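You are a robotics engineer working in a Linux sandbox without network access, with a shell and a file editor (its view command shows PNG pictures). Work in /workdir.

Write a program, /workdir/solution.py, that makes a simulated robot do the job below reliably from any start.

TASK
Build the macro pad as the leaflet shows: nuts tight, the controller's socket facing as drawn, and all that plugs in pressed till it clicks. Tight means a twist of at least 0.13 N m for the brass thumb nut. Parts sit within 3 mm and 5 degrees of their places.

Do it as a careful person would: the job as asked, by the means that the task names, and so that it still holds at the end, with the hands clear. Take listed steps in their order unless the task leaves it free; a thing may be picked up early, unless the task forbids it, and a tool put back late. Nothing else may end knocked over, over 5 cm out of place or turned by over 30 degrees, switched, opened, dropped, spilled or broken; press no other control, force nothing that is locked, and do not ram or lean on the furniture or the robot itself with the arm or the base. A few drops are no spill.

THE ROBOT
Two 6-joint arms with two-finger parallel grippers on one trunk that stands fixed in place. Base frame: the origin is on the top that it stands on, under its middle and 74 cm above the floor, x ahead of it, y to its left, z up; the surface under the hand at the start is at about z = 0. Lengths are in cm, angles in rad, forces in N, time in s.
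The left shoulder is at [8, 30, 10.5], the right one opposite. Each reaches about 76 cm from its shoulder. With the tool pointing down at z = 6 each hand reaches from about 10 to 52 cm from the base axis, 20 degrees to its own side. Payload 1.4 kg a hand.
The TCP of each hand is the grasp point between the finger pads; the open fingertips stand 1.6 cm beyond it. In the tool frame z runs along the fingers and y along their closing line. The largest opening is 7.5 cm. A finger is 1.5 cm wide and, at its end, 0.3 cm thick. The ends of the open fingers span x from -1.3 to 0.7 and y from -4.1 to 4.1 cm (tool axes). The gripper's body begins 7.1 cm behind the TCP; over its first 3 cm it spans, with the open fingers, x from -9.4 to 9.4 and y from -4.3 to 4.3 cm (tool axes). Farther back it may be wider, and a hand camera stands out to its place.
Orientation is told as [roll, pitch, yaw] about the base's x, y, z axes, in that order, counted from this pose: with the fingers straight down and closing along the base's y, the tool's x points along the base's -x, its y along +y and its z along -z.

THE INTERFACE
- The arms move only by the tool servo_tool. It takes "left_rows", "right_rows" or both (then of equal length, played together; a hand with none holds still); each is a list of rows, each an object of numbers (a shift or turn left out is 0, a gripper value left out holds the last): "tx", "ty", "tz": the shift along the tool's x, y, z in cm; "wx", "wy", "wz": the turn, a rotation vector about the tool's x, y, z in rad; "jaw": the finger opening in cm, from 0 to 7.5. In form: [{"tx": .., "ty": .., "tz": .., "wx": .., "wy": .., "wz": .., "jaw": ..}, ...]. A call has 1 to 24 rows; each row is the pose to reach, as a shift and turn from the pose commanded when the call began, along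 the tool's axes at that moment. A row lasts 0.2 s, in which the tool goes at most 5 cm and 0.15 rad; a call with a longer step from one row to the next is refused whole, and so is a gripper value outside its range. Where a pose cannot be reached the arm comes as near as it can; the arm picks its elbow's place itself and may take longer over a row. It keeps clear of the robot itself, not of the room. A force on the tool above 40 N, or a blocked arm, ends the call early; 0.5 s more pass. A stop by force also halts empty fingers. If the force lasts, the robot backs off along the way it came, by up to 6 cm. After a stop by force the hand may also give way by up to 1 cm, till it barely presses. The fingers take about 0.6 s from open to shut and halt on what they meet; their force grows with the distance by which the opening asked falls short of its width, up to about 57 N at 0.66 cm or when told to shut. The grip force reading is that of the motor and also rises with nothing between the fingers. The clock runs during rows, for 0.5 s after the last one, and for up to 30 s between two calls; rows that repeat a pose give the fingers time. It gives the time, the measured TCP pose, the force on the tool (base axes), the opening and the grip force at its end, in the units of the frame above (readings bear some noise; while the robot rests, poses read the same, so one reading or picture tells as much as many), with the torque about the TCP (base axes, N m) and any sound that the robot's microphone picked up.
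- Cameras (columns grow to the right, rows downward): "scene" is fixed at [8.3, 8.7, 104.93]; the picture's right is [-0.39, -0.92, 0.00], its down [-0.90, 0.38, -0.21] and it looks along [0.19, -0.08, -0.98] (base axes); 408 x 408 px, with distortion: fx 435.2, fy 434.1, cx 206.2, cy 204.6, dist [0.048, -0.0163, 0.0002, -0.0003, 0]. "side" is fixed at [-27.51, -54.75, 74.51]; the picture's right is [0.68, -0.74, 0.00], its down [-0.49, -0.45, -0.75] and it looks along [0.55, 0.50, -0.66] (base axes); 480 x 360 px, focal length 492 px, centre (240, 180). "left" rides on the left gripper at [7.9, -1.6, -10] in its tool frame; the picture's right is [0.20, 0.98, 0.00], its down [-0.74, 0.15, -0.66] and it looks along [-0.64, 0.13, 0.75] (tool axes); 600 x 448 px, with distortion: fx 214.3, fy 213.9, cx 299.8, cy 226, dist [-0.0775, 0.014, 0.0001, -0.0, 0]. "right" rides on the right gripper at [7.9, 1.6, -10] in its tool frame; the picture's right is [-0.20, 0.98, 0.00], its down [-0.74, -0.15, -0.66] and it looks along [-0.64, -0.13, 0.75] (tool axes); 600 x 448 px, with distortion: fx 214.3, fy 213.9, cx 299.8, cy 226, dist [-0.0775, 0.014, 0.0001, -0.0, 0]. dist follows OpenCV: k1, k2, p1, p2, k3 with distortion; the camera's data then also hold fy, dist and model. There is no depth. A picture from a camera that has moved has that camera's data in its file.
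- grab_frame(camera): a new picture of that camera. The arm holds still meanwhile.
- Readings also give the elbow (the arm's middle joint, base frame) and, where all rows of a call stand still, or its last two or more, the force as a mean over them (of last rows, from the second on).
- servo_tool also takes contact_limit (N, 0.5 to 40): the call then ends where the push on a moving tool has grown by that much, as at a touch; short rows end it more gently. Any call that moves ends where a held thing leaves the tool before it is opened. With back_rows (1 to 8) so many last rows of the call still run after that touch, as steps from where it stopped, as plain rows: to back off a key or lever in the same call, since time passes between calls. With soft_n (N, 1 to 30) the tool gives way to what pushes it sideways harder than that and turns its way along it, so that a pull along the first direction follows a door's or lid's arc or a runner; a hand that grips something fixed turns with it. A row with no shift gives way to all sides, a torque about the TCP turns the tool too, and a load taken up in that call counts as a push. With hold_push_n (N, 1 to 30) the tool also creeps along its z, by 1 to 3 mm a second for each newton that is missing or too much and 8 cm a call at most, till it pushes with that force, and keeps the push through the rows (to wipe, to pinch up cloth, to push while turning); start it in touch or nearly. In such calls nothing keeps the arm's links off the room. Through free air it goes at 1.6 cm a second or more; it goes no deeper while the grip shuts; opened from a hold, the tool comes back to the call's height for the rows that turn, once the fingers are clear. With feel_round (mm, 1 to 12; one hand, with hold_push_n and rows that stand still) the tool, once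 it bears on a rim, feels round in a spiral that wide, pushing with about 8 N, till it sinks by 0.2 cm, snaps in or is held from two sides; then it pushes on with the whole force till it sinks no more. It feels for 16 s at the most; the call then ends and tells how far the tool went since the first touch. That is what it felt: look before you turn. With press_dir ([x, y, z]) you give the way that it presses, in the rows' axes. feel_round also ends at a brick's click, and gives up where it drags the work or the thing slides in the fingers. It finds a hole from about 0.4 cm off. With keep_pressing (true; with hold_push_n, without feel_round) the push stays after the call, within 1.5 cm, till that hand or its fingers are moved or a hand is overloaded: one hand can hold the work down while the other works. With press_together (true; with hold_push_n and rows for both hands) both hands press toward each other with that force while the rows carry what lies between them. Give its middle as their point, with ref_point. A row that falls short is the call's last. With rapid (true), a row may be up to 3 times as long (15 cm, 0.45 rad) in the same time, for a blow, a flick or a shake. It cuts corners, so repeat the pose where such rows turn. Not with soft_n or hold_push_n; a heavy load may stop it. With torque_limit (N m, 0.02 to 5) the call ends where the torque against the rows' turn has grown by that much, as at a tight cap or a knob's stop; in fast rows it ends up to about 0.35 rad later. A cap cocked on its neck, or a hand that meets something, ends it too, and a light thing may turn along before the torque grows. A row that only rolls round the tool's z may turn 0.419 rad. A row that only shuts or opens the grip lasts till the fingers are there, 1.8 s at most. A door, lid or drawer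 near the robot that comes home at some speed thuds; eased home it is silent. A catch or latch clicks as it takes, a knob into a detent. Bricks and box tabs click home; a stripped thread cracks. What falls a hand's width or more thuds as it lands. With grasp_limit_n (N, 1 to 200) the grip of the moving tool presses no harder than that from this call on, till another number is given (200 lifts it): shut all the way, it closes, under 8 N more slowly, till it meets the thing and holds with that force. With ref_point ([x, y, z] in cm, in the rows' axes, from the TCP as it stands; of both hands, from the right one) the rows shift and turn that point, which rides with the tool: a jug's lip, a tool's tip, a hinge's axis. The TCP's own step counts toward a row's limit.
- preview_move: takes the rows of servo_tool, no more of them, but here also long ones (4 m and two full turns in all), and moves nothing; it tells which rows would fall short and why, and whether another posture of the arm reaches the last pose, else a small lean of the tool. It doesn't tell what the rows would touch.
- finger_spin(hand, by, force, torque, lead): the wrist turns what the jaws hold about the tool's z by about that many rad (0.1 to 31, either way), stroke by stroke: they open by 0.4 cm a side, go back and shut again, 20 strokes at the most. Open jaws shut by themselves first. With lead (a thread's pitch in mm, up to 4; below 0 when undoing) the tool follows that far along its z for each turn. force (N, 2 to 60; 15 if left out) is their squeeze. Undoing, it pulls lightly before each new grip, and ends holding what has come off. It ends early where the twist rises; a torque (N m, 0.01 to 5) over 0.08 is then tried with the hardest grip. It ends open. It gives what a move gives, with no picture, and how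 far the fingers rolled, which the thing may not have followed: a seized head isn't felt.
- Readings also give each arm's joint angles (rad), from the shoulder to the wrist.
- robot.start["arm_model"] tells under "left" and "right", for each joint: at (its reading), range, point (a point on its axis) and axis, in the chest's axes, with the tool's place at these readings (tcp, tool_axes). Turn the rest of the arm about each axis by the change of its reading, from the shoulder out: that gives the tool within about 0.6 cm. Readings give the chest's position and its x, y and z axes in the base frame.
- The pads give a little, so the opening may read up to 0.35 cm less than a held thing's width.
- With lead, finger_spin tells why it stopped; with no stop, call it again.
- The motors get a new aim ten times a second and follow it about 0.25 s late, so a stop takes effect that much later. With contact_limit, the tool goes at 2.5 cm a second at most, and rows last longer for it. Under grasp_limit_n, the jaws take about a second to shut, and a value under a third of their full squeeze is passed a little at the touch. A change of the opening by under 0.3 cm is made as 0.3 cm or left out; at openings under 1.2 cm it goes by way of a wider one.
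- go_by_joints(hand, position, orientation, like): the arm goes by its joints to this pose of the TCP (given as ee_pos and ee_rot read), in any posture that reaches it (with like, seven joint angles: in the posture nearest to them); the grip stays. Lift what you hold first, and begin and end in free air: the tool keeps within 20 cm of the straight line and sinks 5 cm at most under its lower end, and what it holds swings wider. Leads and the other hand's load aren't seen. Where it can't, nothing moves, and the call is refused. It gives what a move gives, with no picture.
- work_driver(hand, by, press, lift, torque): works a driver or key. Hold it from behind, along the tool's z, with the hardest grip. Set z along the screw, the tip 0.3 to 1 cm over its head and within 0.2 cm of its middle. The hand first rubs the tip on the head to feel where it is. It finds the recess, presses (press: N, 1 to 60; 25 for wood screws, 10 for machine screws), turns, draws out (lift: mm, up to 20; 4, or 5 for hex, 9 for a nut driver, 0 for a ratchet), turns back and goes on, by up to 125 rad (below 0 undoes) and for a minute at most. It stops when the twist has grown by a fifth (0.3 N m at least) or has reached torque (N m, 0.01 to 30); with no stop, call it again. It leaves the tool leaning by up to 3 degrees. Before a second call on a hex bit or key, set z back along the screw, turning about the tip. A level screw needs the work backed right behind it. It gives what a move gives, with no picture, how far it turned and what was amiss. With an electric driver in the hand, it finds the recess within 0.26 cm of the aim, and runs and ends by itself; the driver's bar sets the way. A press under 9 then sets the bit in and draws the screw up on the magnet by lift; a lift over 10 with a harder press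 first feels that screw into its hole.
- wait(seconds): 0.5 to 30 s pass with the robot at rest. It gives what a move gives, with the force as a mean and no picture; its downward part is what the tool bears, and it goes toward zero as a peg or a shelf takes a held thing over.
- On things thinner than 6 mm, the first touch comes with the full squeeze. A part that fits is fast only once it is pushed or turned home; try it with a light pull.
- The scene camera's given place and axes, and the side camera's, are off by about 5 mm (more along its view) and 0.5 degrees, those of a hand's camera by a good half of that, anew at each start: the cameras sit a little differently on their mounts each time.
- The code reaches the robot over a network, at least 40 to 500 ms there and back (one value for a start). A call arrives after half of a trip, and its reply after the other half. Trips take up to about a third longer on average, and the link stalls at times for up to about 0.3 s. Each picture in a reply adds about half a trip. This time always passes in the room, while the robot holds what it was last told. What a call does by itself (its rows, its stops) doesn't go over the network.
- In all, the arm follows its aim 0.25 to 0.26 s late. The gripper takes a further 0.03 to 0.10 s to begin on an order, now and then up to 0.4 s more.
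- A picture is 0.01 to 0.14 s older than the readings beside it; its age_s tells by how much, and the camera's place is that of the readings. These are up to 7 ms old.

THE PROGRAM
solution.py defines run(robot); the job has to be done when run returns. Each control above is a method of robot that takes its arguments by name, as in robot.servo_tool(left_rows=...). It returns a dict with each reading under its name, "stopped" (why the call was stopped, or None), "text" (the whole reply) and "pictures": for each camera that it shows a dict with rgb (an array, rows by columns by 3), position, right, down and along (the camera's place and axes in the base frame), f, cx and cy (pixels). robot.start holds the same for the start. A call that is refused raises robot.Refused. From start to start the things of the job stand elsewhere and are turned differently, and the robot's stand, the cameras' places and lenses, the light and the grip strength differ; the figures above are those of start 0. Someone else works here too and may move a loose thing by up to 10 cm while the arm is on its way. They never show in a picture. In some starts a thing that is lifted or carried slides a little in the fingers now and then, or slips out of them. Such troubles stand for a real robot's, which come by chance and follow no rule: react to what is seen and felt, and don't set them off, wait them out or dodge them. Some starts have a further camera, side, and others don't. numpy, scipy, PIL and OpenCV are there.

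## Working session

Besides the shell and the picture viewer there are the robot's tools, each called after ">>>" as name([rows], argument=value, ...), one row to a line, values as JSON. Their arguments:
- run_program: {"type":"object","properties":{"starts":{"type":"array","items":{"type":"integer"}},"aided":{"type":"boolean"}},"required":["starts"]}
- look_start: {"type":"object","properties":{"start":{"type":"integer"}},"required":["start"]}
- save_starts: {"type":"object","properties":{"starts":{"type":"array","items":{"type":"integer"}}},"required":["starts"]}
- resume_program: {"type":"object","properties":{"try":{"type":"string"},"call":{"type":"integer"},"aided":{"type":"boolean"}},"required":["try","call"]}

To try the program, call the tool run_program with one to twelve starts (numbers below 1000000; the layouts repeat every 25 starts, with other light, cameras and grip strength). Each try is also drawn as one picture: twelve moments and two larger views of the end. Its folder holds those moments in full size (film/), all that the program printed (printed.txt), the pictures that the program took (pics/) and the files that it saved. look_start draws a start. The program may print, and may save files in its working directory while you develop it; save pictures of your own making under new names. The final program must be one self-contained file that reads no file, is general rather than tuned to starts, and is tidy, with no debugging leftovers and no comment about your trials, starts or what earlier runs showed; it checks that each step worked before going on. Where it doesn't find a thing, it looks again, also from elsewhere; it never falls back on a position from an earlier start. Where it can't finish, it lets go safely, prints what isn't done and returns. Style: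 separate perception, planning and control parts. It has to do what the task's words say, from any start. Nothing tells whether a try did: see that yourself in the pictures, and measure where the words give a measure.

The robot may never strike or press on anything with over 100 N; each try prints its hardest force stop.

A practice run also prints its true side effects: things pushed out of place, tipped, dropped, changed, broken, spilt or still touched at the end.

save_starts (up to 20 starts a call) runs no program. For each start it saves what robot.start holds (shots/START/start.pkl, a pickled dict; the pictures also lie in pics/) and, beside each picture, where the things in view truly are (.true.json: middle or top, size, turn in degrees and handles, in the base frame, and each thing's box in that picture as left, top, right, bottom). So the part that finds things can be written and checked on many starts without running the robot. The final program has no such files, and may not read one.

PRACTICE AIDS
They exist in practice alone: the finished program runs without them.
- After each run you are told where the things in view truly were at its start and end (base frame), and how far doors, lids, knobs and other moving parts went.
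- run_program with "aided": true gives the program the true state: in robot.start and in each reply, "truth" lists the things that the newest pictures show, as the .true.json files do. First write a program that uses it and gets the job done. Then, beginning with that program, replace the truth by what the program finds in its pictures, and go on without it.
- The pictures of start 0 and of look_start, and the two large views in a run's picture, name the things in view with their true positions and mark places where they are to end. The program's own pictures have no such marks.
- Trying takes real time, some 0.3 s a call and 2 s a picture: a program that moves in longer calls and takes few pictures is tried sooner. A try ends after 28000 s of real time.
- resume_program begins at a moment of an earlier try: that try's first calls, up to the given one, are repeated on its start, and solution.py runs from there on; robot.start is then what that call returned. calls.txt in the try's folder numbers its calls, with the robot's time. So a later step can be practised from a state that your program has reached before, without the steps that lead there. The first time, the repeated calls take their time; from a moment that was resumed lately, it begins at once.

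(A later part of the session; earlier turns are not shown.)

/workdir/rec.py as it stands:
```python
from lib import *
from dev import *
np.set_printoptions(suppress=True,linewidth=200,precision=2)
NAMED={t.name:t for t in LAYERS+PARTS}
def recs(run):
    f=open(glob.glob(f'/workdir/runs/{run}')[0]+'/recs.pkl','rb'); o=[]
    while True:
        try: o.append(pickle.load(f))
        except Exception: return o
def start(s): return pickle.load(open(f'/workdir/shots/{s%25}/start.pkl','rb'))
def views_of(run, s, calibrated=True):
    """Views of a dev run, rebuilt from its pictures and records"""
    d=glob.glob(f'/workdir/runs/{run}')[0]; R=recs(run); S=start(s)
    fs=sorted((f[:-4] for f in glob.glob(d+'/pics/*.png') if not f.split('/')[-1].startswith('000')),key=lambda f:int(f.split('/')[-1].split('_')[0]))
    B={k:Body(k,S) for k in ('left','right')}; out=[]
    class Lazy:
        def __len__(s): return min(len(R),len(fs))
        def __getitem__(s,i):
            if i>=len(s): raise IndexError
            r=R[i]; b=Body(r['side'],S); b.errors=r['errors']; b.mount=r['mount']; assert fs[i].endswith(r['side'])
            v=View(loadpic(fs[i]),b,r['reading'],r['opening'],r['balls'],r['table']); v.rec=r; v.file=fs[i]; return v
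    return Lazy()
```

```bash
cd /workdir; d=$(ls -d runs/* | tail -1); echo $d; grep -vE "in hand|  pad |confirm" $d/log.txt | cut -c1-300
```

```text
runs/037_start19
 356.5 c1 take display [ 32.36 -20.43   0.  ] y5 t0.0 right cost 0.3 yaw 90 at [0.   0.   1.83] pitch 0 fit=True touch=False
 367.5 c11   taken w1.36 gf57.7 F[-0.1, -0.1, -1.7] held [ 0.06  0.22  0.12 -0.54  0.31 -1.85] true-bel [ 0.06 -0.05  0.13] dy1 tilt7
 376.3 c19   rim [-0.11  0.28  0.38] held moved [0.02 0.04 0.03] w1.36 gf58.2 F[1.2, -0.2, 3.8] true-bel [-0.03  0.04  0.21] dy4 tilt7 yaw 92
 396.4 c26 TRIAL spiral [-0.3   0.09  0.42] -> [-0.29  0.06  0.42] [-0.27 -0.01  0.43] [-0.2  -0.08  0.41] no  16.2s 92.0r w1.36 gf58.0 F[-1.3, -0.7, 2.8]
 416.3 c33 TRIAL hold [ 0.29 -0.06  0.42] -> [ 0.34 -0.14  0.4 ] [ 0.29 -0.18  0.37] [ 0.31 -0.21  0.34] no  16.1s 101.0r w1.36 gf58.2 F[-1.4, -1.7, 4.3]
 436.3 c40 TRIAL spiral [0.13 0.24 0.36] -> [0.16 0.26 0.36] [0.14 0.26 0.36] [0.14 0.23 0.36] no  16.2s 87.1r w1.36 gf58.3 F[-0.4, -1.4, 3.7]
 456.4 c47 TRIAL hold [ 0.13 -0.15  0.37] -> [ 0.18 -0.17  0.37] [ 0.19 -0.15  0.38] [ 0.24 -0.19  0.34] no  16.2s 106.5r w1.36 gf57.8 F[-0.8, -1.2, 4.6]
 475.5 c53 TRIAL spiral [-0.14  0.38  0.41] -> [-0.19  0.33  0.42] [-0.14  0.36  0.42] [-0.19  0.28  0.42] no  16.2s 109.0r w1.36 gf57.2 F[-1.2, -1.3, 3.7]
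 495.4 c60 TRIAL hold [-0.23  0.17  0.42] -> [-0.1   0.05  0.4 ] [-0.09  0.05  0.4 ] [0.05 0.02 0.18] SUNK  16.2s 105.0r w1.36 gf57.8 F[-1.0, -1.4, 3.1]
 516.3 c65    ! ['the right tool went since the first touch: [-0.02, -0.08, -0.06]']
 533.1 c66    ! ['the right tool went since the first touch: [-0.01, -0.03, 0.01]']
 533.1 c66 TRIAL feel [ 0.2  -0.34  0.44] -> [ 0.23 -0.39  0.34] [ 0.27 -0.45  0.38] no  33.6s 206.9r w1.36 gf58.0 F[0.1, -2.0, 3.1]
 553.6 c71    ! ['the right tool went since the first touch: [0.44, -0.77, -0.03]']
 570.6 c72    ! ['the right tool went since the first touch: [-0.54, 0.27, -0.2]']
 570.6 c72 TRIAL feel [-0.35  0.1   0.38] -> [0.51 0.56 0.35] [0.29 0.06 0.17] SUNK  33.8s 195.9r w1.36 gf58.0 F[-0.1, 1.7, 3.4]
 591.4 c77    ! ['the right tool went since the first touch: [-0.01, -0.03, -0.05]']
 608.2 c78    ! ['the right tool went since the first touch: [-0.02, 0.02, -0.01]']
 608.2 c78 TRIAL feel [-0.11  0.06  0.39] -> [-0.08  0.03  0.35] [-0.03  0.08  0.34] no  33.6s 179.6r w1.36 gf57.6 F[-1.6, -0.5, 3.6]
 612.1 c80   seek True 2 [ 0.17 -0.13  0.37] [ 0.05 -0.06  0.19]
 617.7 c84   home False [ 0.02 -0.12  0.13] w1.36 gf58.4 F[0.5, -1.2, 9.2] true-bel [-0.02 -0.03  0.16] dy4 tilt5
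 617.7 c84 put display [18. -5.  0.] y-121 t0.0
 625.4 c90   put [18.04 -4.88  0.  ] y-121 t0.0 true-bel [-0.04  0.18  0.01] dy4 tilt0
 625.4 c90 take red switch [ 18.7  -14.77   0.  ] y19 t0.0 right cost 0.3 yaw 0 at [0.   0.   2.44] pitch 0 fit=True touch=False
 637.2 c103   taken w1.34 gf58.4 F[-0.1, 0.7, -1.2] held [-0.05 -0.    0.16 -0.18  0.02  1.26] true-bel [ 0.04  0.13 -0.04] dy-1 tilt0
 643.8 c109   rim [0.   0.45 0.5 ] held moved [ 0.02 -0.05  0.03] w1.34 gf58.2 F[1.1, 0.7, 4.3] true-bel [-0.05  0.09  0.1 ] dy-2 tilt0 yaw 178
 664.0 c116 TRIAL spiral [0.02 0.03 0.5 ] -> [ 0.07 -0.04  0.5 ] [ 0.12 -0.08  0.51] [0.04 0.01 0.18] SUNK  16.2s 100.6r w1.34 gf58.5 F[-1.0, -1.0, 0.4]
 684.1 c123 TRIAL hold [-0.05 -0.12  0.52] -> [-0.02 -0.13  0.52] [ 0.01 -0.24  0.52] [ 0.08 -0.26  0.51] no  16.2s 105.0r w1.34 gf58.4 F[0.2, -0.1, 2.5]
 704.2 c130 TRIAL spiral [-0.27  0.02  0.51] -> [-0.24  0.02  0.51] [-0.27  0.04  0.51] [-0.33 -0.07  0.5 ] no  16.4s 74.7r w1.34 gf58.5 F[-0.8, -0.7, 4.6]
 724.2 c137 TRIAL hold [-0.11  0.19  0.52] -> [-0.04  0.14  0.54] [-0.06  0.12  0.54] [0.09 0.11 0.18] SUNK  16.2s 62.9r w1.34 gf58.2 F[0.5, 0.9, 2.3]
 744.4 c144 TRIAL spiral [-0.03 -0.1   0.53] -> [ 0.02 -0.24  0.5 ] [ 0.07 -0.23  0.51] [ 0.03 -0.29  0.49] no  16.2s 80.2r w1.34 gf57.9 F[-0.7, -0.2, 3.7]
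 764.4 c151 TRIAL hold [-0.1   0.34  0.5 ] -> [-0.1   0.31  0.51] [-0.09  0.2   0.53] [0.06 0.11 0.14] SUNK  16.2s 91.2r w1.34 gf58.0 F[-2.5, -1.2, 3.8]
 785.1 c156    ! ['the right tool went since the first touch: [-0.28, -0.2, -0.38]']
 785.1 c156 TRIAL feel [-0.3   0.14  0.51] -> [-0.12 -0.11  0.1 ] SUNK  16.7s 108.4r w1.34 gf58.7 F[-1.1, -3.0, 5.0]
 806.1 c161    ! ['the right tool went since the first touch: [0.08, -0.16, -0.21]']
 806.1 c161 TRIAL feel [-0.05 -0.    0.39] -> [0.04 0.04 0.16] SUNK  17.0s 106.6r w1.34 gf58.2 F[0.1, -0.3, 3.3]
 810.0 c165 TRIAL feel [-0.06  0.04  0.26] -> SUNK  0.0s 0.0r w1.34 gf57.7 F[0.6, -0.3, 0.7]
 811.4 c166    ! ['heard: snap']
 812.8 c167   home True [0.   0.1  0.04] w1.34 gf58.5 F[0.7, -0.3, 4.2] true-bel [-0.1  -0.02  0.06] dy-2 tilt1
 815.4 c169 take yellow switch [ 30.85 -25.24   0.  ] y95 t0.0 right cost 0.3 yaw 0 at [0.   0.   2.44] pitch 0 fit=True touch=False
 822.6 c177   taken w1.34 gf58.2 F[-2.5, -0.9, -1.1] held [-0.01 -0.    0.08 -0.22  0.01  1.55] true-bel [0.21 0.04 0.11] dy-1 tilt3
 829.6 c185   rim [0.01 0.32 0.5 ] held moved [-0.02  0.01  0.01] w1.34 gf57.7 F[-0.2, -0.8, 6.3] true-bel [ 0.01 -0.1   0.09] dy-2 tilt3 yaw 177
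 849.7 c192 TRIAL spiral [-0.07  0.32  0.49] -> [ 0.08 -0.04  0.51] [-0.07 -0.    0.35] [-0.06 -0.08  0.23] SUNK  16.2s 110.8r w1.34 gf57.9 F[-0.2, -0.4, -0.5]
 870.0 c199 TRIAL hold [0.01 0.37 0.53] -> [0.06 0.34 0.5 ] [0.07 0.2  0.48] [-0.09  0.17  0.5 ] no  16.2s 101.6r w1.34 gf58.0 F[-1.3, -1.3, 0.3]
 889.9 c206 TRIAL spiral [-0.07 -0.11  0.4 ] -> [-0.03 -0.12  0.36] [-0.04 -0.09  0.37] [-0.05 -0.08  0.36] no  16.2s 125.4r w1.34 gf58.0 F[-0.4, -1.1, 1.9]
 910.1 c213 TRIAL hold [-0.06  0.25  0.5 ] -> [0.03 0.17 0.49] [-0.11 -0.02  0.37] [-0.01 -0.07  0.36] no  16.2s 109.7r w1.34 gf57.9 F[-1.2, -0.2, 2.4]
 929.4 c219 TRIAL spiral [-0.27  0.12  0.53] -> [-0.18  0.04  0.53] [-0.13  0.07  0.55] [-0.15  0.13  0.47] no  16.2s 78.2r w1.34 gf57.5 F[-1.3, -0.7, 4.7]
 949.3 c226 TRIAL hold [0.17 0.08 0.49] -> [ 0.19 -0.02  0.51] [ 0.23 -0.11  0.5 ] [ 0.27 -0.32  0.51] no  16.1s 84.4r w1.34 gf58.6 F[-1.4, -0.5, 3.0]
 969.9 c231    ! ['the right tool went since the first touch: [-0.04, -0.02, -0.01]']
 986.6 c232    ! ['the right tool went since the first touch: [0.03, -0.03, 0.01]']
 986.6 c232 TRIAL feel [ 0.21 -0.    0.52] -> [ 0.24 -0.05  0.5 ] [ 0.23 -0.01  0.52] no  33.5s 189.7r w1.34 gf58.2 F[1.0, 1.7, 5.9]
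1007.2 c237    ! ['the right tool went since the first touch: [0.12, -0.07, -0.37]']
1007.2 c237 TRIAL feel [-0.07 -0.2   0.5 ] -> [-0.06 -0.08  0.15] SUNK  16.8s 98.0r w1.34 gf57.5 F[1.4, 0.1, 3.9]
1028.8 c242    ! ['the right tool went since the first touch: [-0.01, -0.04, -0.04]']
1028.8 c242 TRIAL feel [ 0.02 -0.04  0.54] -> [-0.03 -0.07  0.12] SUNK  17.6s 115.2r w1.34 gf57.9 F[-0.6, 0.8, 5.7]
1031.6 c244    ! ['heard: snap']
1033.0 c245   home True [ 0.05 -0.01  0.01] w1.34 gf58.1 F[-1.6, 0.2, 5.0] true-bel [-0.05  0.04  0.08] dy-2 tilt2
1035.6 c247 take green switch [12.57 -7.69  0.  ] y29 t0.0 right cost 0.3 yaw 0 at [0.   0.   2.44] pitch 0 fit=True touch=False
1044.1 c255   taken w1.34 gf57.4 F[0.0, -0.5, -1.0] held [ 0.02 -0.    0.1  -0.15 -0.19  0.99] true-bel [ 0.02  0.04 -0.03] dy-1 tilt1
1051.6 c262   rim [0.16 0.31 0.5 ] held moved [ 0.05 -0.01  0.03] w1.34 gf58.2 F[-1.2, 0.8, 6.4] true-bel [0.04 0.02 0.1 ] dy-3 tilt1 yaw 178
1071.8 c269 TRIAL spiral [-0.1   0.2   0.49] -> [-0.08  0.17  0.52] [-0.    0.16  0.51] [0.   0.05 0.48] no  16.2s 65.3r w1.34 gf57.9 F[-1.1, -1.4, 5.3]
1091.7 c276 TRIAL hold [0.04 0.26 0.5 ] -> [0.08 0.23 0.51] [ 0.26 -0.04  0.52] [0.17 0.02 0.36] no  16.2s 88.4r w1.34 gf58.2 F[-1.8, -0.9, 2.8]
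1111.9 c283 TRIAL spiral [ 0.34 -0.05  0.52] -> [ 0.61 -0.29  0.5 ] [ 0.54 -0.29  0.52] [ 0.69 -0.32  0.51] no  16.2s 85.6r w1.34 gf58.1 F[-0.6, -0.7, 2.5]
1131.8 c290 TRIAL hold [-0.31  0.11  0.49] -> [-0.33  0.07  0.49] [-0.23 -0.2   0.51] [-0.27 -0.18  0.49] no  16.2s 83.7r w1.34 gf58.1 F[-0.8, -0.4, 2.1]
1151.8 c297 TRIAL spiral [0.14 0.2  0.51] -> [ 0.52 -0.03  0.54] [ 0.48 -0.07  0.53] [ 0.46 -0.08  0.49] no  16.1s 98.7r w1.34 gf58.1 F[-1.7, -1.8, 4.6]
1171.8 c304 TRIAL hold [-0.2  -0.13  0.48] -> [-0.28 -0.18  0.5 ] [-0.1  -0.44  0.53] [ 0.02 -0.49  0.5 ] no  16.2s 88.9r w1.34 gf58.6 F[-0.5, -1.4, 2.6]
1192.5 c309    ! ['the right tool went since the first touch: [-0.06, 0.01, 0.01]']
1209.3 c310    ! ['the right tool went since the first touch: [0.03, -0.48, -0.14]']
1209.3 c310 TRIAL feel [-0.25  0.04  0.5 ] -> [-0.31 -0.06  0.5 ] [ 0.16 -0.05  0.38] no  33.8s 189.5r w1.34 gf57.9 F[0.9, 1.6, 4.3]
1230.2 c315    ! ['the right tool went since the first touch: [-0.09, 0.0, 0.01]']
1247.0 c316    ! ['the right tool went since the first touch: [0.07, -0.43, -0.15]']
1247.0 c316 TRIAL feel [-0.23 -0.07  0.49] -> [-0.2  -0.19  0.48] [ 0.09 -0.19  0.36] no  33.8s 208.0r w1.34 gf57.5 F[2.0, 0.0, 3.8]
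1267.8 c321    ! ['the right tool went since the first touch: [0.0, -0.03, -0.05]']
1284.6 c322    ! ['the right tool went since the first touch: [0.0, -0.06, -0.2]']
1284.6 c322 TRIAL feel [ 0.17 -0.01  0.38] -> [ 0.14 -0.12  0.33] [ 0.16 -0.08  0.14] SUNK  33.6s 148.1r w1.34 gf57.9 F[0.4, -0.3, 2.5]
1285.9 c323    ! ['heard: snap']
1287.3 c324   home True [ 0.25 -0.05 -0.  ] w1.34 gf58.1 F[1.3, 0.9, 5.1] true-bel [0.01 0.23 0.1 ] dy-3 tilt3
1289.9 c326 end real 5201.024601221085
```

```bash
cd /workdir; for d in runs/035_start{1,4,8,12,19}; do echo $d; grep -A4 "take display" $d/log.txt | grep -E "take|confirm|in hand" | cut -c1-200; done; grep -n "def in_hand" -B3 -A25 src/3*.py; cat src/33_parts.py
```

```text
runs/035_start1
 466.1 c229 take display [ 30.71 -63.38   0.  ] y128 t0.0 right cost 0.5 yaw 90 at [0.   0.   2.01] pitch 0 fit=True touch=False
 471.6 c231   confirm [-0.1  -0.07  0.    0.    0.   -0.86] true-bel [-0.33  0.11  0.01] dy0 tilt0 [np.float64(0.92)]
 485.7 c242   in hand ok 16/16 [-0.02  0.04  0.    0.09  0.47 -1.04] true-bel [-0.33  0.06  0.12] dy-1 tilt1
 485.7 c242   taken w1.36 gf53.0 F[0.7, -1.0, -0.3] held [-0.04  0.    0.06 -0.47 -0.09  1.04] true-bel [-0.32  0.06  0.12] dy-1 tilt1
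 491.8 c244   in hand ok 14/16 [ 0.    0.01 -0.    0.1   0.25 -0.73] true-bel [-0.39  0.13 -0.05] dy-2 tilt1
runs/035_start4
 354.2 c241 take display [ 45.53 -55.73   0.  ] y34 t0.0 right cost 1.9 yaw 180 at [0.   0.   2.01] pitch 0 fit=True touch=False
 359.5 c243   confirm [ 0.23 -0.16  0.    0.    0.    1.46] true-bel [-0.21  0.04  0.01] dy-0 tilt0 [np.float64(0.96), np.float64(0.68)]
 367.3 c252 TROUBLE the fingers have missed the display ['plug', 'insert', 'fetch', 'take', 'close_on']
 369.9 c255 take display [ 45.81 -55.74   0.  ] y35 t0.0 right cost 1.0 yaw -90 at [-0.    0.31  1.94] pitch 11 fit=False touch=False
 373.8 c257   confirm NO true-bel [-1.41  1.74  0.01] dy-0 tilt180 [np.float64(0.99), np.float64(0.68)]
 373.8 c257 take display [ 44.51 -54.     0.  ] y35 t0.0 right cost 0.5 yaw 180 at [0.   0.   2.01] pitch 0 fit=True touch=False
 377.6 c259   confirm [-0.06 -0.15  0.    0.    0.    0.14] true-bel [-0.15  0.16  0.01] dy-1 tilt180 [np.float64(0.99)]
 384.9 c267   in hand NO 13/22 [ 0.07 -0.    0.01  0.16  0.34 -0.84] true-bel [ 0.04  0.13 -0.12] dy-1 tilt179
 384.9 c267   taken w2.87 gf53.2 F[2.7, -1.2, 0.1] held [-0.06  0.    0.19  0.    0.    0.  ] true-bel [ 0.04  0.13 -0.12] dy-1 tilt179
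 388.9 c269   in hand NO 3/22 [ 0.13  0.    0.   -0.01 -0.04  0.03] true-bel [-0.02  0.21 -0.02] dy-0 tilt179
 497.3 c337 take display [ 16.03 -53.07   0.  ] y135 t0.0 right cost 0.0 yaw 180 at [0.   0.   2.01] pitch 0 fit=True touch=False
 498.6 c339   confirm [ 0.   -0.05  0.    0.    0.   -0.11] true-bel [0.04 0.14 0.01] dy-0 tilt180 [np.float64(0.99)]
 507.1 c349   in hand ok 21/22 [ 0.09  0.    0.01  0.12  1.05 -0.53] true-bel [0.08 0.04 0.06] dy-1 tilt180
 507.1 c349   taken w2.87 gf53.0 F[-0.5, 0.9, -0.6] held [ 0.13 -0.    0.04  0.12 -1.05  0.53] true-bel [0.08 0.04 0.06] dy-1 tilt180
 509.1 c351   in hand NO 10/25 [ 0.2   0.04 -0.    0.   -0.12  0.08] true-bel [0.11 0.17 0.12] dy-1 tilt178
 614.8 c416 take display [ 16.16 -53.11   0.  ] y137 t0.0 right cost 0.3 yaw 90 at [0.   0.   2.01] pitch 0 fit=True touch=False
 618.2 c418   confirm [-0.1  -0.12  0.    0.    0.   -0.44] true-bel [-0.11  0.19  0.01] dy0 tilt180 [np.float64(0.98)]
 626.7 c428   in hand ok 16/16 [0.17 0.07 0.01 0.06 0.42 0.09] true-bel [-0.17  0.12  0.06] dy-1 tilt178
 626.7 c428   taken w1.38 gf52.7 F[-0.4, 0.7, 0.0] held [-0.07 -0.09  0.09 -0.42 -0.06 -0.09] true-bel [-0.17  0.12  0.07] dy-1 tilt178
 631.9 c430   in hand ok 11/16 [ 0.05  0.07  0.01 -0.12  1.05  0.73] true-bel [0.18 0.22 0.04] dy0 tilt178
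 742.1 c500 take display [ 16.12 -52.92   0.  ] y-44 t0.0 right cost 1.1 yaw 90 at [0.   0.   2.01] pitch 0 fit=True touch=False
 743.3 c502   confirm [ 0.08 -0.04  0.    0.    0.    0.35] true-bel [0.06 0.3  0.01] dy-1 tilt178 [np.float64(0.98)]
 750.4 c510   in hand ok 13/16 [ 0.1   0.03  0.01 -0.12  0.43  0.5 ] true-bel [0.18 0.25 0.03] dy0 tilt180
 750.4 c510   taken w1.38 gf53.1 F[-0.9, -0.4, -1.1] held [-0.03 -0.08  0.09 -0.43  0.12 -0.5 ] true-bel [0.17 0.26 0.03] dy0 tilt180
 752.4 c512   in hand ok 12/16 [ 0.04  0.12  0.01 -0.06  1.19  0.56] true-bel [0.2  0.14 0.08] dy0 tilt179
runs/035_start8
 525.3 c325 take display [10.93 -0.61  0.  ] y174 t0.0 right cost 0.3 yaw -90 at [0.   0.   2.01] pitch 0 fit=True touch=False
 528.9 c327   confirm [ 0.08 -0.03  0.    0.    0.    2.91] true-bel [ 0.15 -0.02  0.01] dy-2 tilt0 [np.float64(0.88)]
 536.4 c335   in hand ok 15/17 [-0.12 -0.03  0.   -0.04  1.15 -0.17] true-bel [-0.02 -0.08  0.19] dy0 tilt4
 536.4 c335   taken w1.39 gf55.1 F[0.4, 0.2, -1.2] held [-0.03  0.07 -0.01  1.15 -0.04  0.17] true-bel [-0.01 -0.08  0.19] dy0 tilt4
 540.3 c337   in hand ok 11/16 [0.07 0.03 0.01 0.04 0.85 0.34] true-bel [-0.25  0.03  0.26] dy0 tilt3
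runs/035_start12
 491.2 c310 take display [10.26  2.74  0.  ] y101 t0.0 right cost 1.9 yaw 0 at [0.   0.   2.01] pitch 0 fit=True touch=False
 495.2 c312   confirm [-0.56  0.1   0.    0.    0.    7.56] true-bel [0.02 0.63 0.01] dy-6 tilt0 [np.float64(0.8), np.float64(0.68), np.float64(0.65)]
 504.3 c322   in hand NO 7/22 [-0.39  0.   -0.01 -0.38  0.17  1.97] true-bel [-0.28  0.43  0.18] dy-2 tilt11
 504.3 c322   taken w2.85 gf55.8 F[0.1, -0.4, -0.1] held [-0.11  0.    0.1   0.    0.    0.  ] true-bel [-0.28  0.43  0.18] dy-2 tilt11
 507.0 c324   in hand NO 10/22 [-0.43  0.   -0.   -0.76  0.44  4.  ] true-bel [-0.03  0.46  0.19] dy-2 tilt11
 599.6 c384 take display [ 32.06 -18.02   0.  ] y85 t0.0 right cost 0.3 yaw 0 at [0.   0.   2.01] pitch 0 fit=True touch=False
 600.8 c386   confirm [ 0.41  0.23  0.    0.    0.   -1.22] true-bel [0.03 0.09 0.01] dy0 tilt0 [np.float64(0.92), np.float64(0.68), np.float64(0.65)]
 609.2 c395   in hand ok 22/22 [-0.1   0.    0.01 -0.32  1.38  1.62] true-bel [-0.06  0.08  0.09] dy2 tilt5
 609.2 c395   taken w2.89 gf55.6 F[-0.1, 0.1, -0.9] held [ 0.18  0.   -0.01  0.32  1.38 -1.62] true-bel [-0.06  0.08  0.09] dy2 tilt5
 611.2 c397   in hand ok 16/22 [ 0.06  0.   -0.   -0.24 -0.04  0.67] true-bel [ 0.02 -0.09  0.19] dy2 tilt5
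runs/035_start19
 355.4 c247 take display [ 32.36 -20.43   0.  ] y5 t0.0 right cost 0.3 yaw 0 at [0.   0.   2.01] pitch 0 fit=True touch=False
 357.3 c249   confirm [ 0.01  0.02  0.    0.    0.   -2.81] true-bel [0.03 0.11 0.01] dy-0 tilt0 [np.float64(0.94)]
 365.0 c258   in hand ok 20/22 [-0.03 -0.    0.01  0.34  1.07 -1.85] true-bel [0.12 0.03 0.08] dy-1 tilt3
 365.0 c258   taken w2.88 gf57.8 F[-1.0, 0.8, -0.9] held [ 0.02 -0.    0.11 -0.34  1.07  1.85] true-bel [0.11 0.03 0.08] dy-1 tilt3
 368.6 c260   in hand ok 19/23 [ 0.05 -0.01  0.01  0.16  0.7  -1.93] true-bel [-0.03 -0.03  0.01] dy-3 tilt3
 421.1 c304 take display [17.92 -4.81  0.  ] y60 t0.0 right cost 0.3 yaw 90 at [0.   0.   2.01] pitch 0 fit=True touch=False
 424.8 c306   confirm [-0.05 -0.15  0.    0.    0.   -2.16] true-bel [-0.02  0.13  0.01] dy0 tilt0 [np.float64(0.9)]
 433.4 c316   in hand ok 15/15 [-0.01 -0.04  0.01 -0.37  1.13  1.79] true-bel [-0.06  0.08  0.04] dy2 tilt5
 433.4 c316   taken w1.36 gf58.4 F[-0.1, 1.1, 0.3] held [ 0.04  0.01  0.07 -1.13  0.37 -1.79] true-bel [-0.06  0.07  0.04] dy2 tilt5
 438.4 c318   in hand NO 10/16 [ 0.03 -0.18  0.   -0.16  0.15 -0.02] true-bel [-0.15  0.09  0.11] dy2 tilt5
src/33_parts.py-81-    return kept
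src/33_parts.py-82-
src/33_parts.py-83-
src/33_parts.py:84:def in_hand(view, thing, guess):
src/33_parts.py-85-    """The pose of a thing in the fingers; None if the view does not show it well."""
src/33_parts.py-86-    if thing in LAYERS:
src/33_parts.py-87-        fit = Sighting(view, thing, guess, 0.3)
src/33_parts.py-88-        if fit.good:
src/33_parts.py-89-            return fit.frame
src/33_parts.py-90-        lengthwise = (inverse(fit.frame) @ guess)[0, 3]      # with both ends hidden, the view can't tell this
src/33_parts.py-91-        return fit.frame @ shifted(x=lengthwise) if fit.agreeing >= max(45, 0.75 * fit.shown) else None
src/33_parts.py-92-    fit = Fit([view], thing, guess, IN_HAND, (5, 3, 2, 2))
src/33_parts.py-93-    return fit.frame if fit.agreeing >= max(7, 0.65 * fit.shown) else None
src/33_parts.py-94-
src/33_parts.py-95-
# ================================================================ perception: small parts

BLOB_HEIGHT = 0.75
ON_TABLE = np.array([0.5, 0.5, 0.03, 0.005, 0.005, 0.3])      # how far a part on the table may be from a first guess
IN_HAND = np.array([0.2, 0.2, 0.03, 0.02, 0.02, 0.04])        # the same in the fingers

Find = collections.namedtuple("Find", "part score frame")


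def find_blobs(view, shade):
    """The places of the patches of a shade that are about as large as a small part."""
    low, high = np.array(SHADES[shade], np.float32).T
    mask = cv2.inRange(view.tones, low - TONE_BLUR / 2, high + TONE_BLUR / 2) & (255 * (view.clearance > 2)).astype(np.uint8)
    _, _, stats, middles = cv2.connectedComponentsWithStats(cv2.morphologyEx(mask, cv2.MORPH_CLOSE, np.ones((5, 5))))
    places = view.on_plane(middles[1:], BLOB_HEIGHT)
    scales = view.lens.focal[0] / carry(inverse(view.camera), places)[:, 2]
    areas, spans = stats[1:, 4] / scales ** 2, stats[1:, 2:4].max(1) / scales
    return places[(areas > 0.35) & (stats[1:, 4] > 8) & (spans < 6.5) & (view.sharpness(places) > 3)]


def closest_views(views, place, count):
    """The views that show a small place best."""
    ring = place + disc(1.2, 0)[::3]
    worth = np.array([view.sharpness(place) * (view.camera[2, 3] / norm(view.camera[:3, 3] - place))
                      * view.shows(view.project(ring), 3).mean() ** 2 for view in views])
    return [views[i] for i in np.argsort(-worth)[:count] if worth[i] > max(1.0, 0.55 * worth.max())]


def resemblance(view, part, frame):
    """How well a drawing of the part's colour at this pose matches the view: 1 at best."""
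    pixels = view.project(carry(frame, part.corners))
    corner = np.floor(pixels.min(0)) - 4
    width, height = np.minimum(np.ceil(pixels.max(0)) + 5 - corner, 200).astype(int)
    drawing = np.zeros((3 * height, 3 * width), np.uint8)
    for solid, value in [(part.corners, 255)] + [(solid, 0) for solid in part.trim]:
        fill_hull(drawing, 3 * (view.project(carry(frame, solid)) - corner) + 1, value)
    drawn = cv2.GaussianBlur(cv2.resize(drawing, (width, height), interpolation=cv2.INTER_AREA) / 255, (0, 0), 1.0)
    window = np.stack(np.meshgrid(np.arange(width), np.arange(height)), -1) + corner
    shown, rgb = view.shows(window, 2), sample(view.rgb, window)
    drawn, tone = drawn[shown], tones(rgb[shown])
    own = likeness(tone, part.shades[0]) * drawn
    if own.sum() < 1:
        return 0.0
    tint = (tone - NEUTRAL) * ([1, 0, 0] if part is KNOB else [0, 1, 2])
    usual = own @ tint / own.sum()
    seen = np.clip(tint @ usual / (usual @ usual), 0, 1)
    for shade in part.shades[1:]:
        seen = np.maximum(seen, drawn * likeness(tone, shade))
    return (1 - ((seen - drawn) ** 2).sum() / (drawn ** 2).sum()) * min(1.0, own.sum() / drawn.sum() / part.share)


def fit_part(views, part, place):
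    """The pose on the table near a place at which a part best matches the views."""
    fits = []
    for yaw in np.arange(0, math.pi / max(part.turns // 2, 1), 0.53) if part.turns else [0]:
        fit = Fit(views, part, flat_pose(*place[:2], 0, yaw), ON_TABLE, (8, 5, 4, 3, 2))
        for turned in (fit.frame, fit.frame @ HALF_TURN) if part.turns == 1 else (fit.frame,):
            looks = np.mean(sorted(resemblance(view, part, turned) for view in views)[-2:])
            fits.append((0.75 * looks + 0.25 * fit.agreeing / max(fit.shown, 20), levelled(turned, 0)))
    return Find(part, *max(fits, key=lambda fit: fit[0]))


def find_parts(views, shades, allowed):
    """For each patch of these shades in an allowed place, the part that it is most like."""
    finds = []
    for shade in shades:
        places = np.vstack([find_blobs(view, shade) for view in views])
        places = places[allowed(places[:, 0], places[:, 1])]
        while len(places):
            close = np.linalg.norm(places[:, None] - places, axis=-1) < 1.0
            place = np.median(places[close[close.sum(1).argmax()]], 0)
            places = places[np.linalg.norm(places - place, axis=1) > 1.6]
            near = closest_views(views, place, 3)
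            if near:
                fits = [fit_part(near, part, place) for part in PARTS if shade in part.shades]
                finds.append(max(fits, key=lambda find: find.score))
    kept = []
    for find in sorted(finds, key=lambda find: -find.score):
        if find.score > find.part.least and all(distance(find.frame, other.frame) > 1.4 for other in kept):
            kept.append(find)
    return kept


def in_hand(view, thing, guess):
    """The pose of a thing in the fingers; None if the view does not show it well."""
    if thing in LAYERS:
        fit = Sighting(view, thing, guess, 0.3)
        if fit.good:
            return fit.frame
        lengthwise = (inverse(fit.frame) @ guess)[0, 3]      # with both ends hidden, the view can't tell this
        return fit.frame @ shifted(x=lengthwise) if fit.agreeing >= max(45, 0.75 * fit.shown) else None
    fit = Fit([view], thing, guess, IN_HAND, (5, 3, 2, 2))
    return fit.frame if fit.agreeing >= max(7, 0.65 * fit.shown) else None
```

```bash
cd /workdir; cat src/32_plates.py; grep -h "out of reach" runs/03[56]*/log.txt | cut -c1-260 | head -5
```

```text
# ================================================================ perception: plates

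TONE_BLUR = np.array([0.12, 0.04, 0.04], np.float32)
PALE = ("grey", "white")      # shades that can be taken for one another
LEANS = ((0, 0), (0.25, 0), (-0.25, 0), (0, 0.1), (0, -0.1))      # about u and v, to start from
EDGE_MIX = np.array([[0.33, 0.33, 0.33], [1.0, 0, -0.85], [-0.6, 1.1, -0.5]], np.float32).T


def likeness(tone, *shades):
    """How well tones match any of these shades, from 0 to 1."""
    ranges = [np.array(SHADES[shade], np.float32).T for shade in shades]
    beyond = [np.maximum(np.maximum(low - tone, tone - high), 0) / TONE_BLUR for low, high in ranges]
    return np.exp(-0.5 * np.min([(far * far).sum(-1) for far in beyond], 0))


def steps_along(profiles, width):
    """At each place of the profiles, the mean over the samples before it less that over those after it."""
    kernel = np.r_[np.ones(width), 0, -np.ones(width)].astype(np.float32) / width
    return cv2.filter2D(profiles, -1, kernel[None], borderType=cv2.BORDER_REPLICATE)


def trace_rims(view, thing, frame, reach):
    """Looks for a thing's rims within reach (pixels) of where its pose puts them.

    Gives, for the samples that the view shows: how the pose moves each across its rim, how far it
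    is from the rim in the picture, that distance's spread (infinite where no rim is seen).
    """
    to_camera = inverse(view.camera) @ frame

    def seen(local):
        return view.lens.project(carry(to_camera, local))

    points, across, flank, vague = thing.outline(seen, reach >= 4)
    pixels = seen(points)
    keep = view.shows(pixels, 3) if len(points) else np.zeros(0, bool)
    if keep.sum() < 4:
        return np.zeros((0, 6)), np.zeros(0), np.zeros(0)
    points, pixels, across, flank, vague = (values[keep] for values in (points, pixels, across, flank, vague))

    pitch = 0.5 if reach < 4 else 1.0
    offsets = np.arange(-math.ceil(reach / pitch) - 4, math.ceil(reach / pitch) + 5) * pitch
    line = pixels[:, None] + across[:, None] * offsets[:, None]
    rgb = sample(view.rgb, line)
    step = steps_along(likeness(tones(rgb), *thing.shades), 4)
    if reach < 4:
        slope = np.linalg.norm(steps_along(rgb @ EDGE_MIX, 1), axis=-1)
        worth = slope * np.clip(cv2.dilate(step, np.ones((1, 5))) / 0.3, 0, 1) / 3.0
    else:
        worth = step * 3.0 * np.exp(-0.5 * (offsets / reach) ** 2)
    worth = worth * view.shows(line, 2)
    rows, best = np.arange(len(worth)), worth[:, 4:-4].argmax(1) + 4
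    before, peak, after = (worth[rows, best + i] for i in (-1, 0, 1))
    found = (peak > 1.0) & (peak >= before) & (peak >= after)
    gaps = offsets[best] + pitch * 0.5 * (before - after) / np.minimum(before - 2 * peak + after, -1e-6)
    spreads = (0.3 + 1.0 / np.maximum(peak, 1.0) + 1.2 * flank) if reach < 4 else reach / 4 + flank / 2
    moves = np.stack([((seen(points + 1e-3 * axis) - pixels) * across).sum(1) / 1e-3 for axis in np.eye(3)], 1)
    return np.hstack([moves, np.cross(points, moves)]), np.where(found, gaps, 0), np.where(found, spreads * vague, np.inf)


def rim_equations(effect, gaps, spreads, prior_firm, prior_pull):
    """Normal equations of the rim samples, with those that disagree with the rest weighed down."""
    step = np.zeros(6)
    for _ in range(4):
        weights = 1 / (spreads ** 2 + (gaps - effect @ step) ** 2)
        weights *= 1 / (1 + ((gaps - effect @ step) / (3 * spreads)) ** 2)
        firm, pull = effect.T @ (effect * weights[:, None]), -effect.T @ (weights * gaps)
        step = -np.linalg.solve(firm + prior_firm, pull + prior_pull)
    agreeing = np.isfinite(spreads) & (np.abs(gaps - effect @ step) < 2 * spreads)
    return firm, pull, step, agreeing


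class Fit:
    """The pose near a guess at which a thing's rims best match some views."""

    def __init__(self, views, thing, guess, spread, reaches):
        self.frame, prior = guess, np.diag(np.asarray(spread, float) ** -2)
        for reach in reaches:
            traces = [trace_rims(view, thing, self.frame, reach) for view in views]
            effect, gaps, spreads = (np.concatenate(part) for part in zip(*traces))
            prior_pull = prior @ twist_of(inverse(guess) @ self.frame)
            self.firm, pull, step, agreeing = rim_equations(effect, gaps, spreads, prior, prior_pull)
            self.frame = self.frame @ twisted(step)
        self.pull = pull + self.firm @ step
        self.agreeing, self.shown = int(agreeing.sum()), len(agreeing)      # how many samples agree, and of how many
        crosswise = agreeing[np.abs(effect[:, 0]) > np.abs(effect[:, 1])]
        self.anchored = crosswise.sum() >= 3                                # whether they fix its place lengthwise
        self.good = self.anchored and self.agreeing >= 25 and agreeing.mean() > 0.45 and crosswise.mean() >= 0.35
        self.refuted = self.shown >= 50 and (agreeing.mean() < 0.3 or len(crosswise) >= 20 and crosswise.mean() < 0.15)


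class Sighting(Fit):
    """What one view tells about a plate's pose relative to its camera."""

    def __init__(self, view, plate, guess, spread):
        super().__init__([view], plate, guess, spread * np.array([1, 1, 1, 0.12, 0.08, 0.08]), (8, 5, 3, 2, 2))
        self.view, self.relative = view, inverse(view.camera) @ self.frame
        into_plate = adjoint(inverse(self.frame) @ view.hand)
        noise = into_plate @ np.diag(VIEW_NOISE ** 2) @ into_plate.T
        loosen = np.linalg.inv(np.eye(6) + self.firm @ noise)
        self.firm, self.pull = loosen @ self.firm, loosen @ self.pull

    def linearised(self, frame):
        gap = twist_of(inverse(self.view.camera @ self.relative) @ frame)
        weight = 1 / (1 + gap @ self.firm @ gap / 12)
        return weight * self.firm, weight * (self.firm @ gap + self.pull)


def match_plate(plate, grid, evidence):
    """The level poses (x, y, yaw) at which a plate best covers the evidence for it, with their scores."""
    span = np.arange(-28, 29) * grid.step
    x, y = np.meshgrid(span, span, indexing="ij")
    best, turns = np.full(grid.shape, -9.0, np.float32), np.zeros(grid.shape)
    for yaw in np.arange(0, 2 * math.pi / plate.turns, math.pi / 36):
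        u, v = x * math.cos(yaw) + y * math.sin(yaw), y * math.cos(yaw) - x * math.sin(yaw)
        top = plate.covers(u, v)
        beside = ~top & (np.abs(u) < HALF_LENGTH + 1.0) & (np.abs(v) < HALF_WIDTH + 1.0)
        kernel = top / top.sum() - 0.8 * beside / beside.sum()
        score = cv2.filter2D(evidence, -1, kernel.astype(np.float32), borderType=cv2.BORDER_CONSTANT)
        turns[score > best] = yaw
        best = np.maximum(best, score)
    peaks = np.argwhere((best == cv2.dilate(best, np.ones((13, 13)))) & (best > 0.2))
    found = [(float(best[i, j]), (grid.x[i, j], grid.y[i, j], turns[i, j])) for i, j in peaks]
    return sorted(found, reverse=True)


def best_views(views, frame, count):
    """The views that show most of a plate, and most sharply."""
    marks = carry(frame, [(u, v, 0) for u in (-10, -5, 0, 5, 10) for v in (-2.8, 2.8)])
    worth = [(np.minimum(view.sharpness(marks), 12) * view.shows(view.project(marks), 4)).sum() for view in views]
    return [views[i] for i in np.argsort(worth)[::-1][:count] if worth[i] > 20]


def lift_plate(views, plate, place, height):
    """A plate's full pose from its level pose in a mosaic, and the share of its rims that is seen."""
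    level = flat_pose(place[0], place[1], height, place[2])
    views, fits = best_views(views, level, 5), []
    for lean in LEANS if views else ():
        fit = Fit(views, plate, level @ twisted([0, 0, 0, *lean, 0]), [2, 2, 0.7, 0.15, 0.08, 0.2], (12, 10, 7, 5, 3, 3))
        fits.append((fit.agreeing / max(fit.shown, 60) * (1.0 if fit.anchored else 0.4), fit.frame))
        if fits[-1][0] > 0.8:
            break
    share, frame = max(fits, key=lambda fit: fit[0], default=(0.0, level))
    return share, frame @ HALF_TURN if plate.turns == 1 and facing(views, plate, frame) < 0 else frame


def facing(views, plate, frame):
    """Above 0 if the views show a plate's ends where this pose puts them, below 0 if they are the other way round."""
    looks = []
    for turned in (frame @ HALF_TURN, frame):
        seen = [(view, view.project(carry(turned, plate.telltales))) for view in views]
        alike = [likeness(sample(view.tones, pixels), *plate.shades)[view.shows(pixels)] for view, pixels in seen]
        looks.append(np.concatenate(alike + [[0.5]]).mean())
    return looks[0] - looks[1]


def over(thing, frame, points, margin):
    """Which points lie over or under a thing, and how far above its frame's plane."""
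    local = carry(inverse(frame), points)
    return (np.abs(local[..., :2]) < thing.half_sizes + margin).all(-1), local[..., 2]


def plate_matches(views, plate, allowed, height, covers):
    """Poses at about this height at which the views show a plate, perhaps partly under others; each with a score."""
    def hidden(points):
        return np.any([over(other, frame, points, 0.3)[0] for other, frame in covers] + [np.zeros(points.shape[:-1], bool)], 0)

    grid = Grid(0.4, (-8, 60), (-92, 40))
    rgb, worth = mosaic(views, grid, height)
    evidence = (likeness(tones(rgb), *plate.shades) * (worth > 1) * allowed(grid.x, grid.y)).astype(np.float32)
    evidence[hidden(grid.points(height))] = 0.25
    matches = [(score, place) for score, place in match_plate(plate, grid, evidence)
               if hidden(carry(flat_pose(*place[:2], height, place[2]), plate.points)).mean() < 0.8]
    for score, place in matches[:3]:
        if score > 0.5 * matches[0][0]:
            share, frame = lift_plate(views, plate, place, height)
            in_sight = max(1 - hidden(carry(frame, plate.points)).mean(), 0.35)
            yield min(share / in_sight, 1.0) + 0.5 * score, frame


def find_plate(views, plate, allowed, known, refuted, fallen):
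    """A plate's pose, or None if the views do not show it.

    It may lie partly under the known plates, and on top of them if it has fallen.  Poses that a
    close look has refuted count less.
    """
    def mistaken(frame):
        alike = [other for thing, other in known if thing.shades[0] in PALE and plate.shades[0] in PALE]
        return any(distance(frame, other) < 0.6 and abs(wrapped(yaw_of(frame) - yaw_of(other), math.pi)) < 0.08
                   and frame[2, 3] < other[2, 3] + 0.15 for other in alike)

    fits = list(plate_matches(views, plate, allowed, plate.thickness + (0 if plate is BASE else STICK_TOP), known))
    for height in (plate.thickness, 1.6, 2.9) if fallen else ():
        if max((score for score, _ in fits), default=0) < 1.15:
            fits += [(score, frame) for score, frame in plate_matches(views, plate, allowed, height, ()) if not mistaken(frame)]
    fits = [(score - 0.15 * sum(distance(frame, old) < 0.8 for old in refuted), frame) for score, frame in fits]
    return max([(0.85, None)] + fits, key=lambda fit: fit[0])[1]


  24.2 c12    ? ['right hand out of reach, approached as far as the arm can: row 5 (row 5: joint 4 at its end (1 is at the shoulder); short by 0.2 cm and 0.07 rad)', "right joints allow a turn about the tool's z of: [0.0, -0.349]"]
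  26.0 c13    ? ['right hand out of reach, approached as far as the arm can: row 2 (row 2: joint 4 at its end (1 is at the shoulder); short by 0.2 cm and 0.087 rad)', "right joints allow a turn about the tool's z of: [0.0, -0.524]"]
  28.0 c14    ? ['right hand out of reach, approached as far as the arm can: row 2 (row 2: joint 4 at its end (1 is at the shoulder); short by 0.2 cm and 0.052 rad)', "right joints allow a turn about the tool's z of: [0.0, -0.873]"]
  30.1 c15    ? ['right hand out of reach, approached as far as the arm can: row 3 (row 3: joint 4 at its end (1 is at the shoulder); short by 0.2 cm and 0.14 rad)', "right joints allow a turn about the tool's z of: [0.0, -1.047]"]
  31.8 c16    ? ['right hand out of reach, approached as far as the arm can: row 1 (row 1: joint 4 at its end (1 is at the shoulder); short by 0.9 cm and 0.0 rad)', "right joints allow a turn about the tool's z of: [0.0, -1.047]"]
```

```bash
cd /workdir; for d in runs/035_start{8,12,19}; do echo $d; grep -E "=====|  pad " $d/log.txt | sed -n '/===== 12/,$p' | awk '/=====/{printf "\n%s: ", $4; next} {printf "%s%s ", $4, ($5=="good=True"?"":"F")}'; echo; done; cat vw.py | head -60
```

```text
runs/035_start8

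12: 199/217 192/203 
13: 211/218 202/213 208/215 199/209 213/220 203/213 
14: 113/143 94/109 101/107 98/106 115/124 99/110 129/147 93/113 107/117 101/108 
15: 143/148 117/126 
16: 143/158 120/132 
17: 125/141 101/117 
18: 119/151 100/124 
19: 122/140 113/134 
20: 147/163 118/136 
21: 130/144 103/125 
22: 122/130 94/108 
runs/035_start12

12: 210/223 204/218 
13: 100/127F 88/122 100/123 101/117 93/122 88/121 101/129 88/119 
14: 112/137 91/122F 119/142 101/125 105/138 93/122F 
15: 114/145 95/124 117/142 106/131 109/138 91/124 116/147 101/128 
16: 141/153 123/132 
17: 139/155 118/128 
18: 106/136 95/125 
19: 113/144 99/130 
20: 137/152 125/140 
21: 134/152F 122/136 
22: 122/126F 115/120F 
runs/035_start19

12: 209/221 203/217 
13: 123/135 107/125 125/131 118/123 113/130 116/126 208/219 203/215 206/215 201/208 
14: 129/145 104/123F 
15: 141/154 112/127 
16: 134/159 110/139 135/150 121/135 132/154 100/134 
17: 130/155F 115/134F 
18: 128/138 110/130 
19: 129/150 114/132 
20: 134/160 103/138 
21: 128/152F 129/156F 128/152F 114/143F 127/153F 128/150F 119/140F 
22: 125/133F 119/128F 
# vw.py run start call,call,... [cols] [scale] [box]: views with believed outlines
import sys
from rec import *
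run,s=sys.argv[1],int(sys.argv[1].split('start')[1]); calls=eval('['+sys.argv[2]+']'); cols=int(sys.argv[3]); sc=float(sys.argv[4]); box=eval(sys.argv[5]) if len(sys.argv)>5 else (0,0,600,448)
V=views_of(run,s); R=recs(run); ims=[]
for c in calls:
    i=min(range(len(V)),key=lambda i:abs(R[i]['call']-c)); v=V[i]; r=v.rec
    im=(255*(v.raw[...,::-1]/255.)**.75).astype(np.uint8); im=up(im[box[1]:box[3],box[0]:box[2]],sc)
    def dots(P,col):
        for p in (v.project(P)-box[:2]+.5)*sc-.5:
            if np.abs(p).max()<5000: cv2.circle(im,tuple(int(x) for x in p.round()),0 if sc<1.5 else 1,col,-1)
    if len(sys.argv)<7:
        if r['thing']:
            t=NAMED[r['thing']]; dots(carry(v.hand@r['held'],t.points if t in LAYERS else t.corners),(0,0,255))
        if r['pad'] is not None: t=NAMED[r['top']]; dots(carry(r['pad']@shifted(z=LAYER_TOP[t]),t.points),(0,255,255))
    ims.append(cv2.putText(im,f"c{r['call']} {r['where']}",(3,14),0,.5,(0,255,255)))
cv2.imwrite('v/a.png',montage(ims,cols))
```

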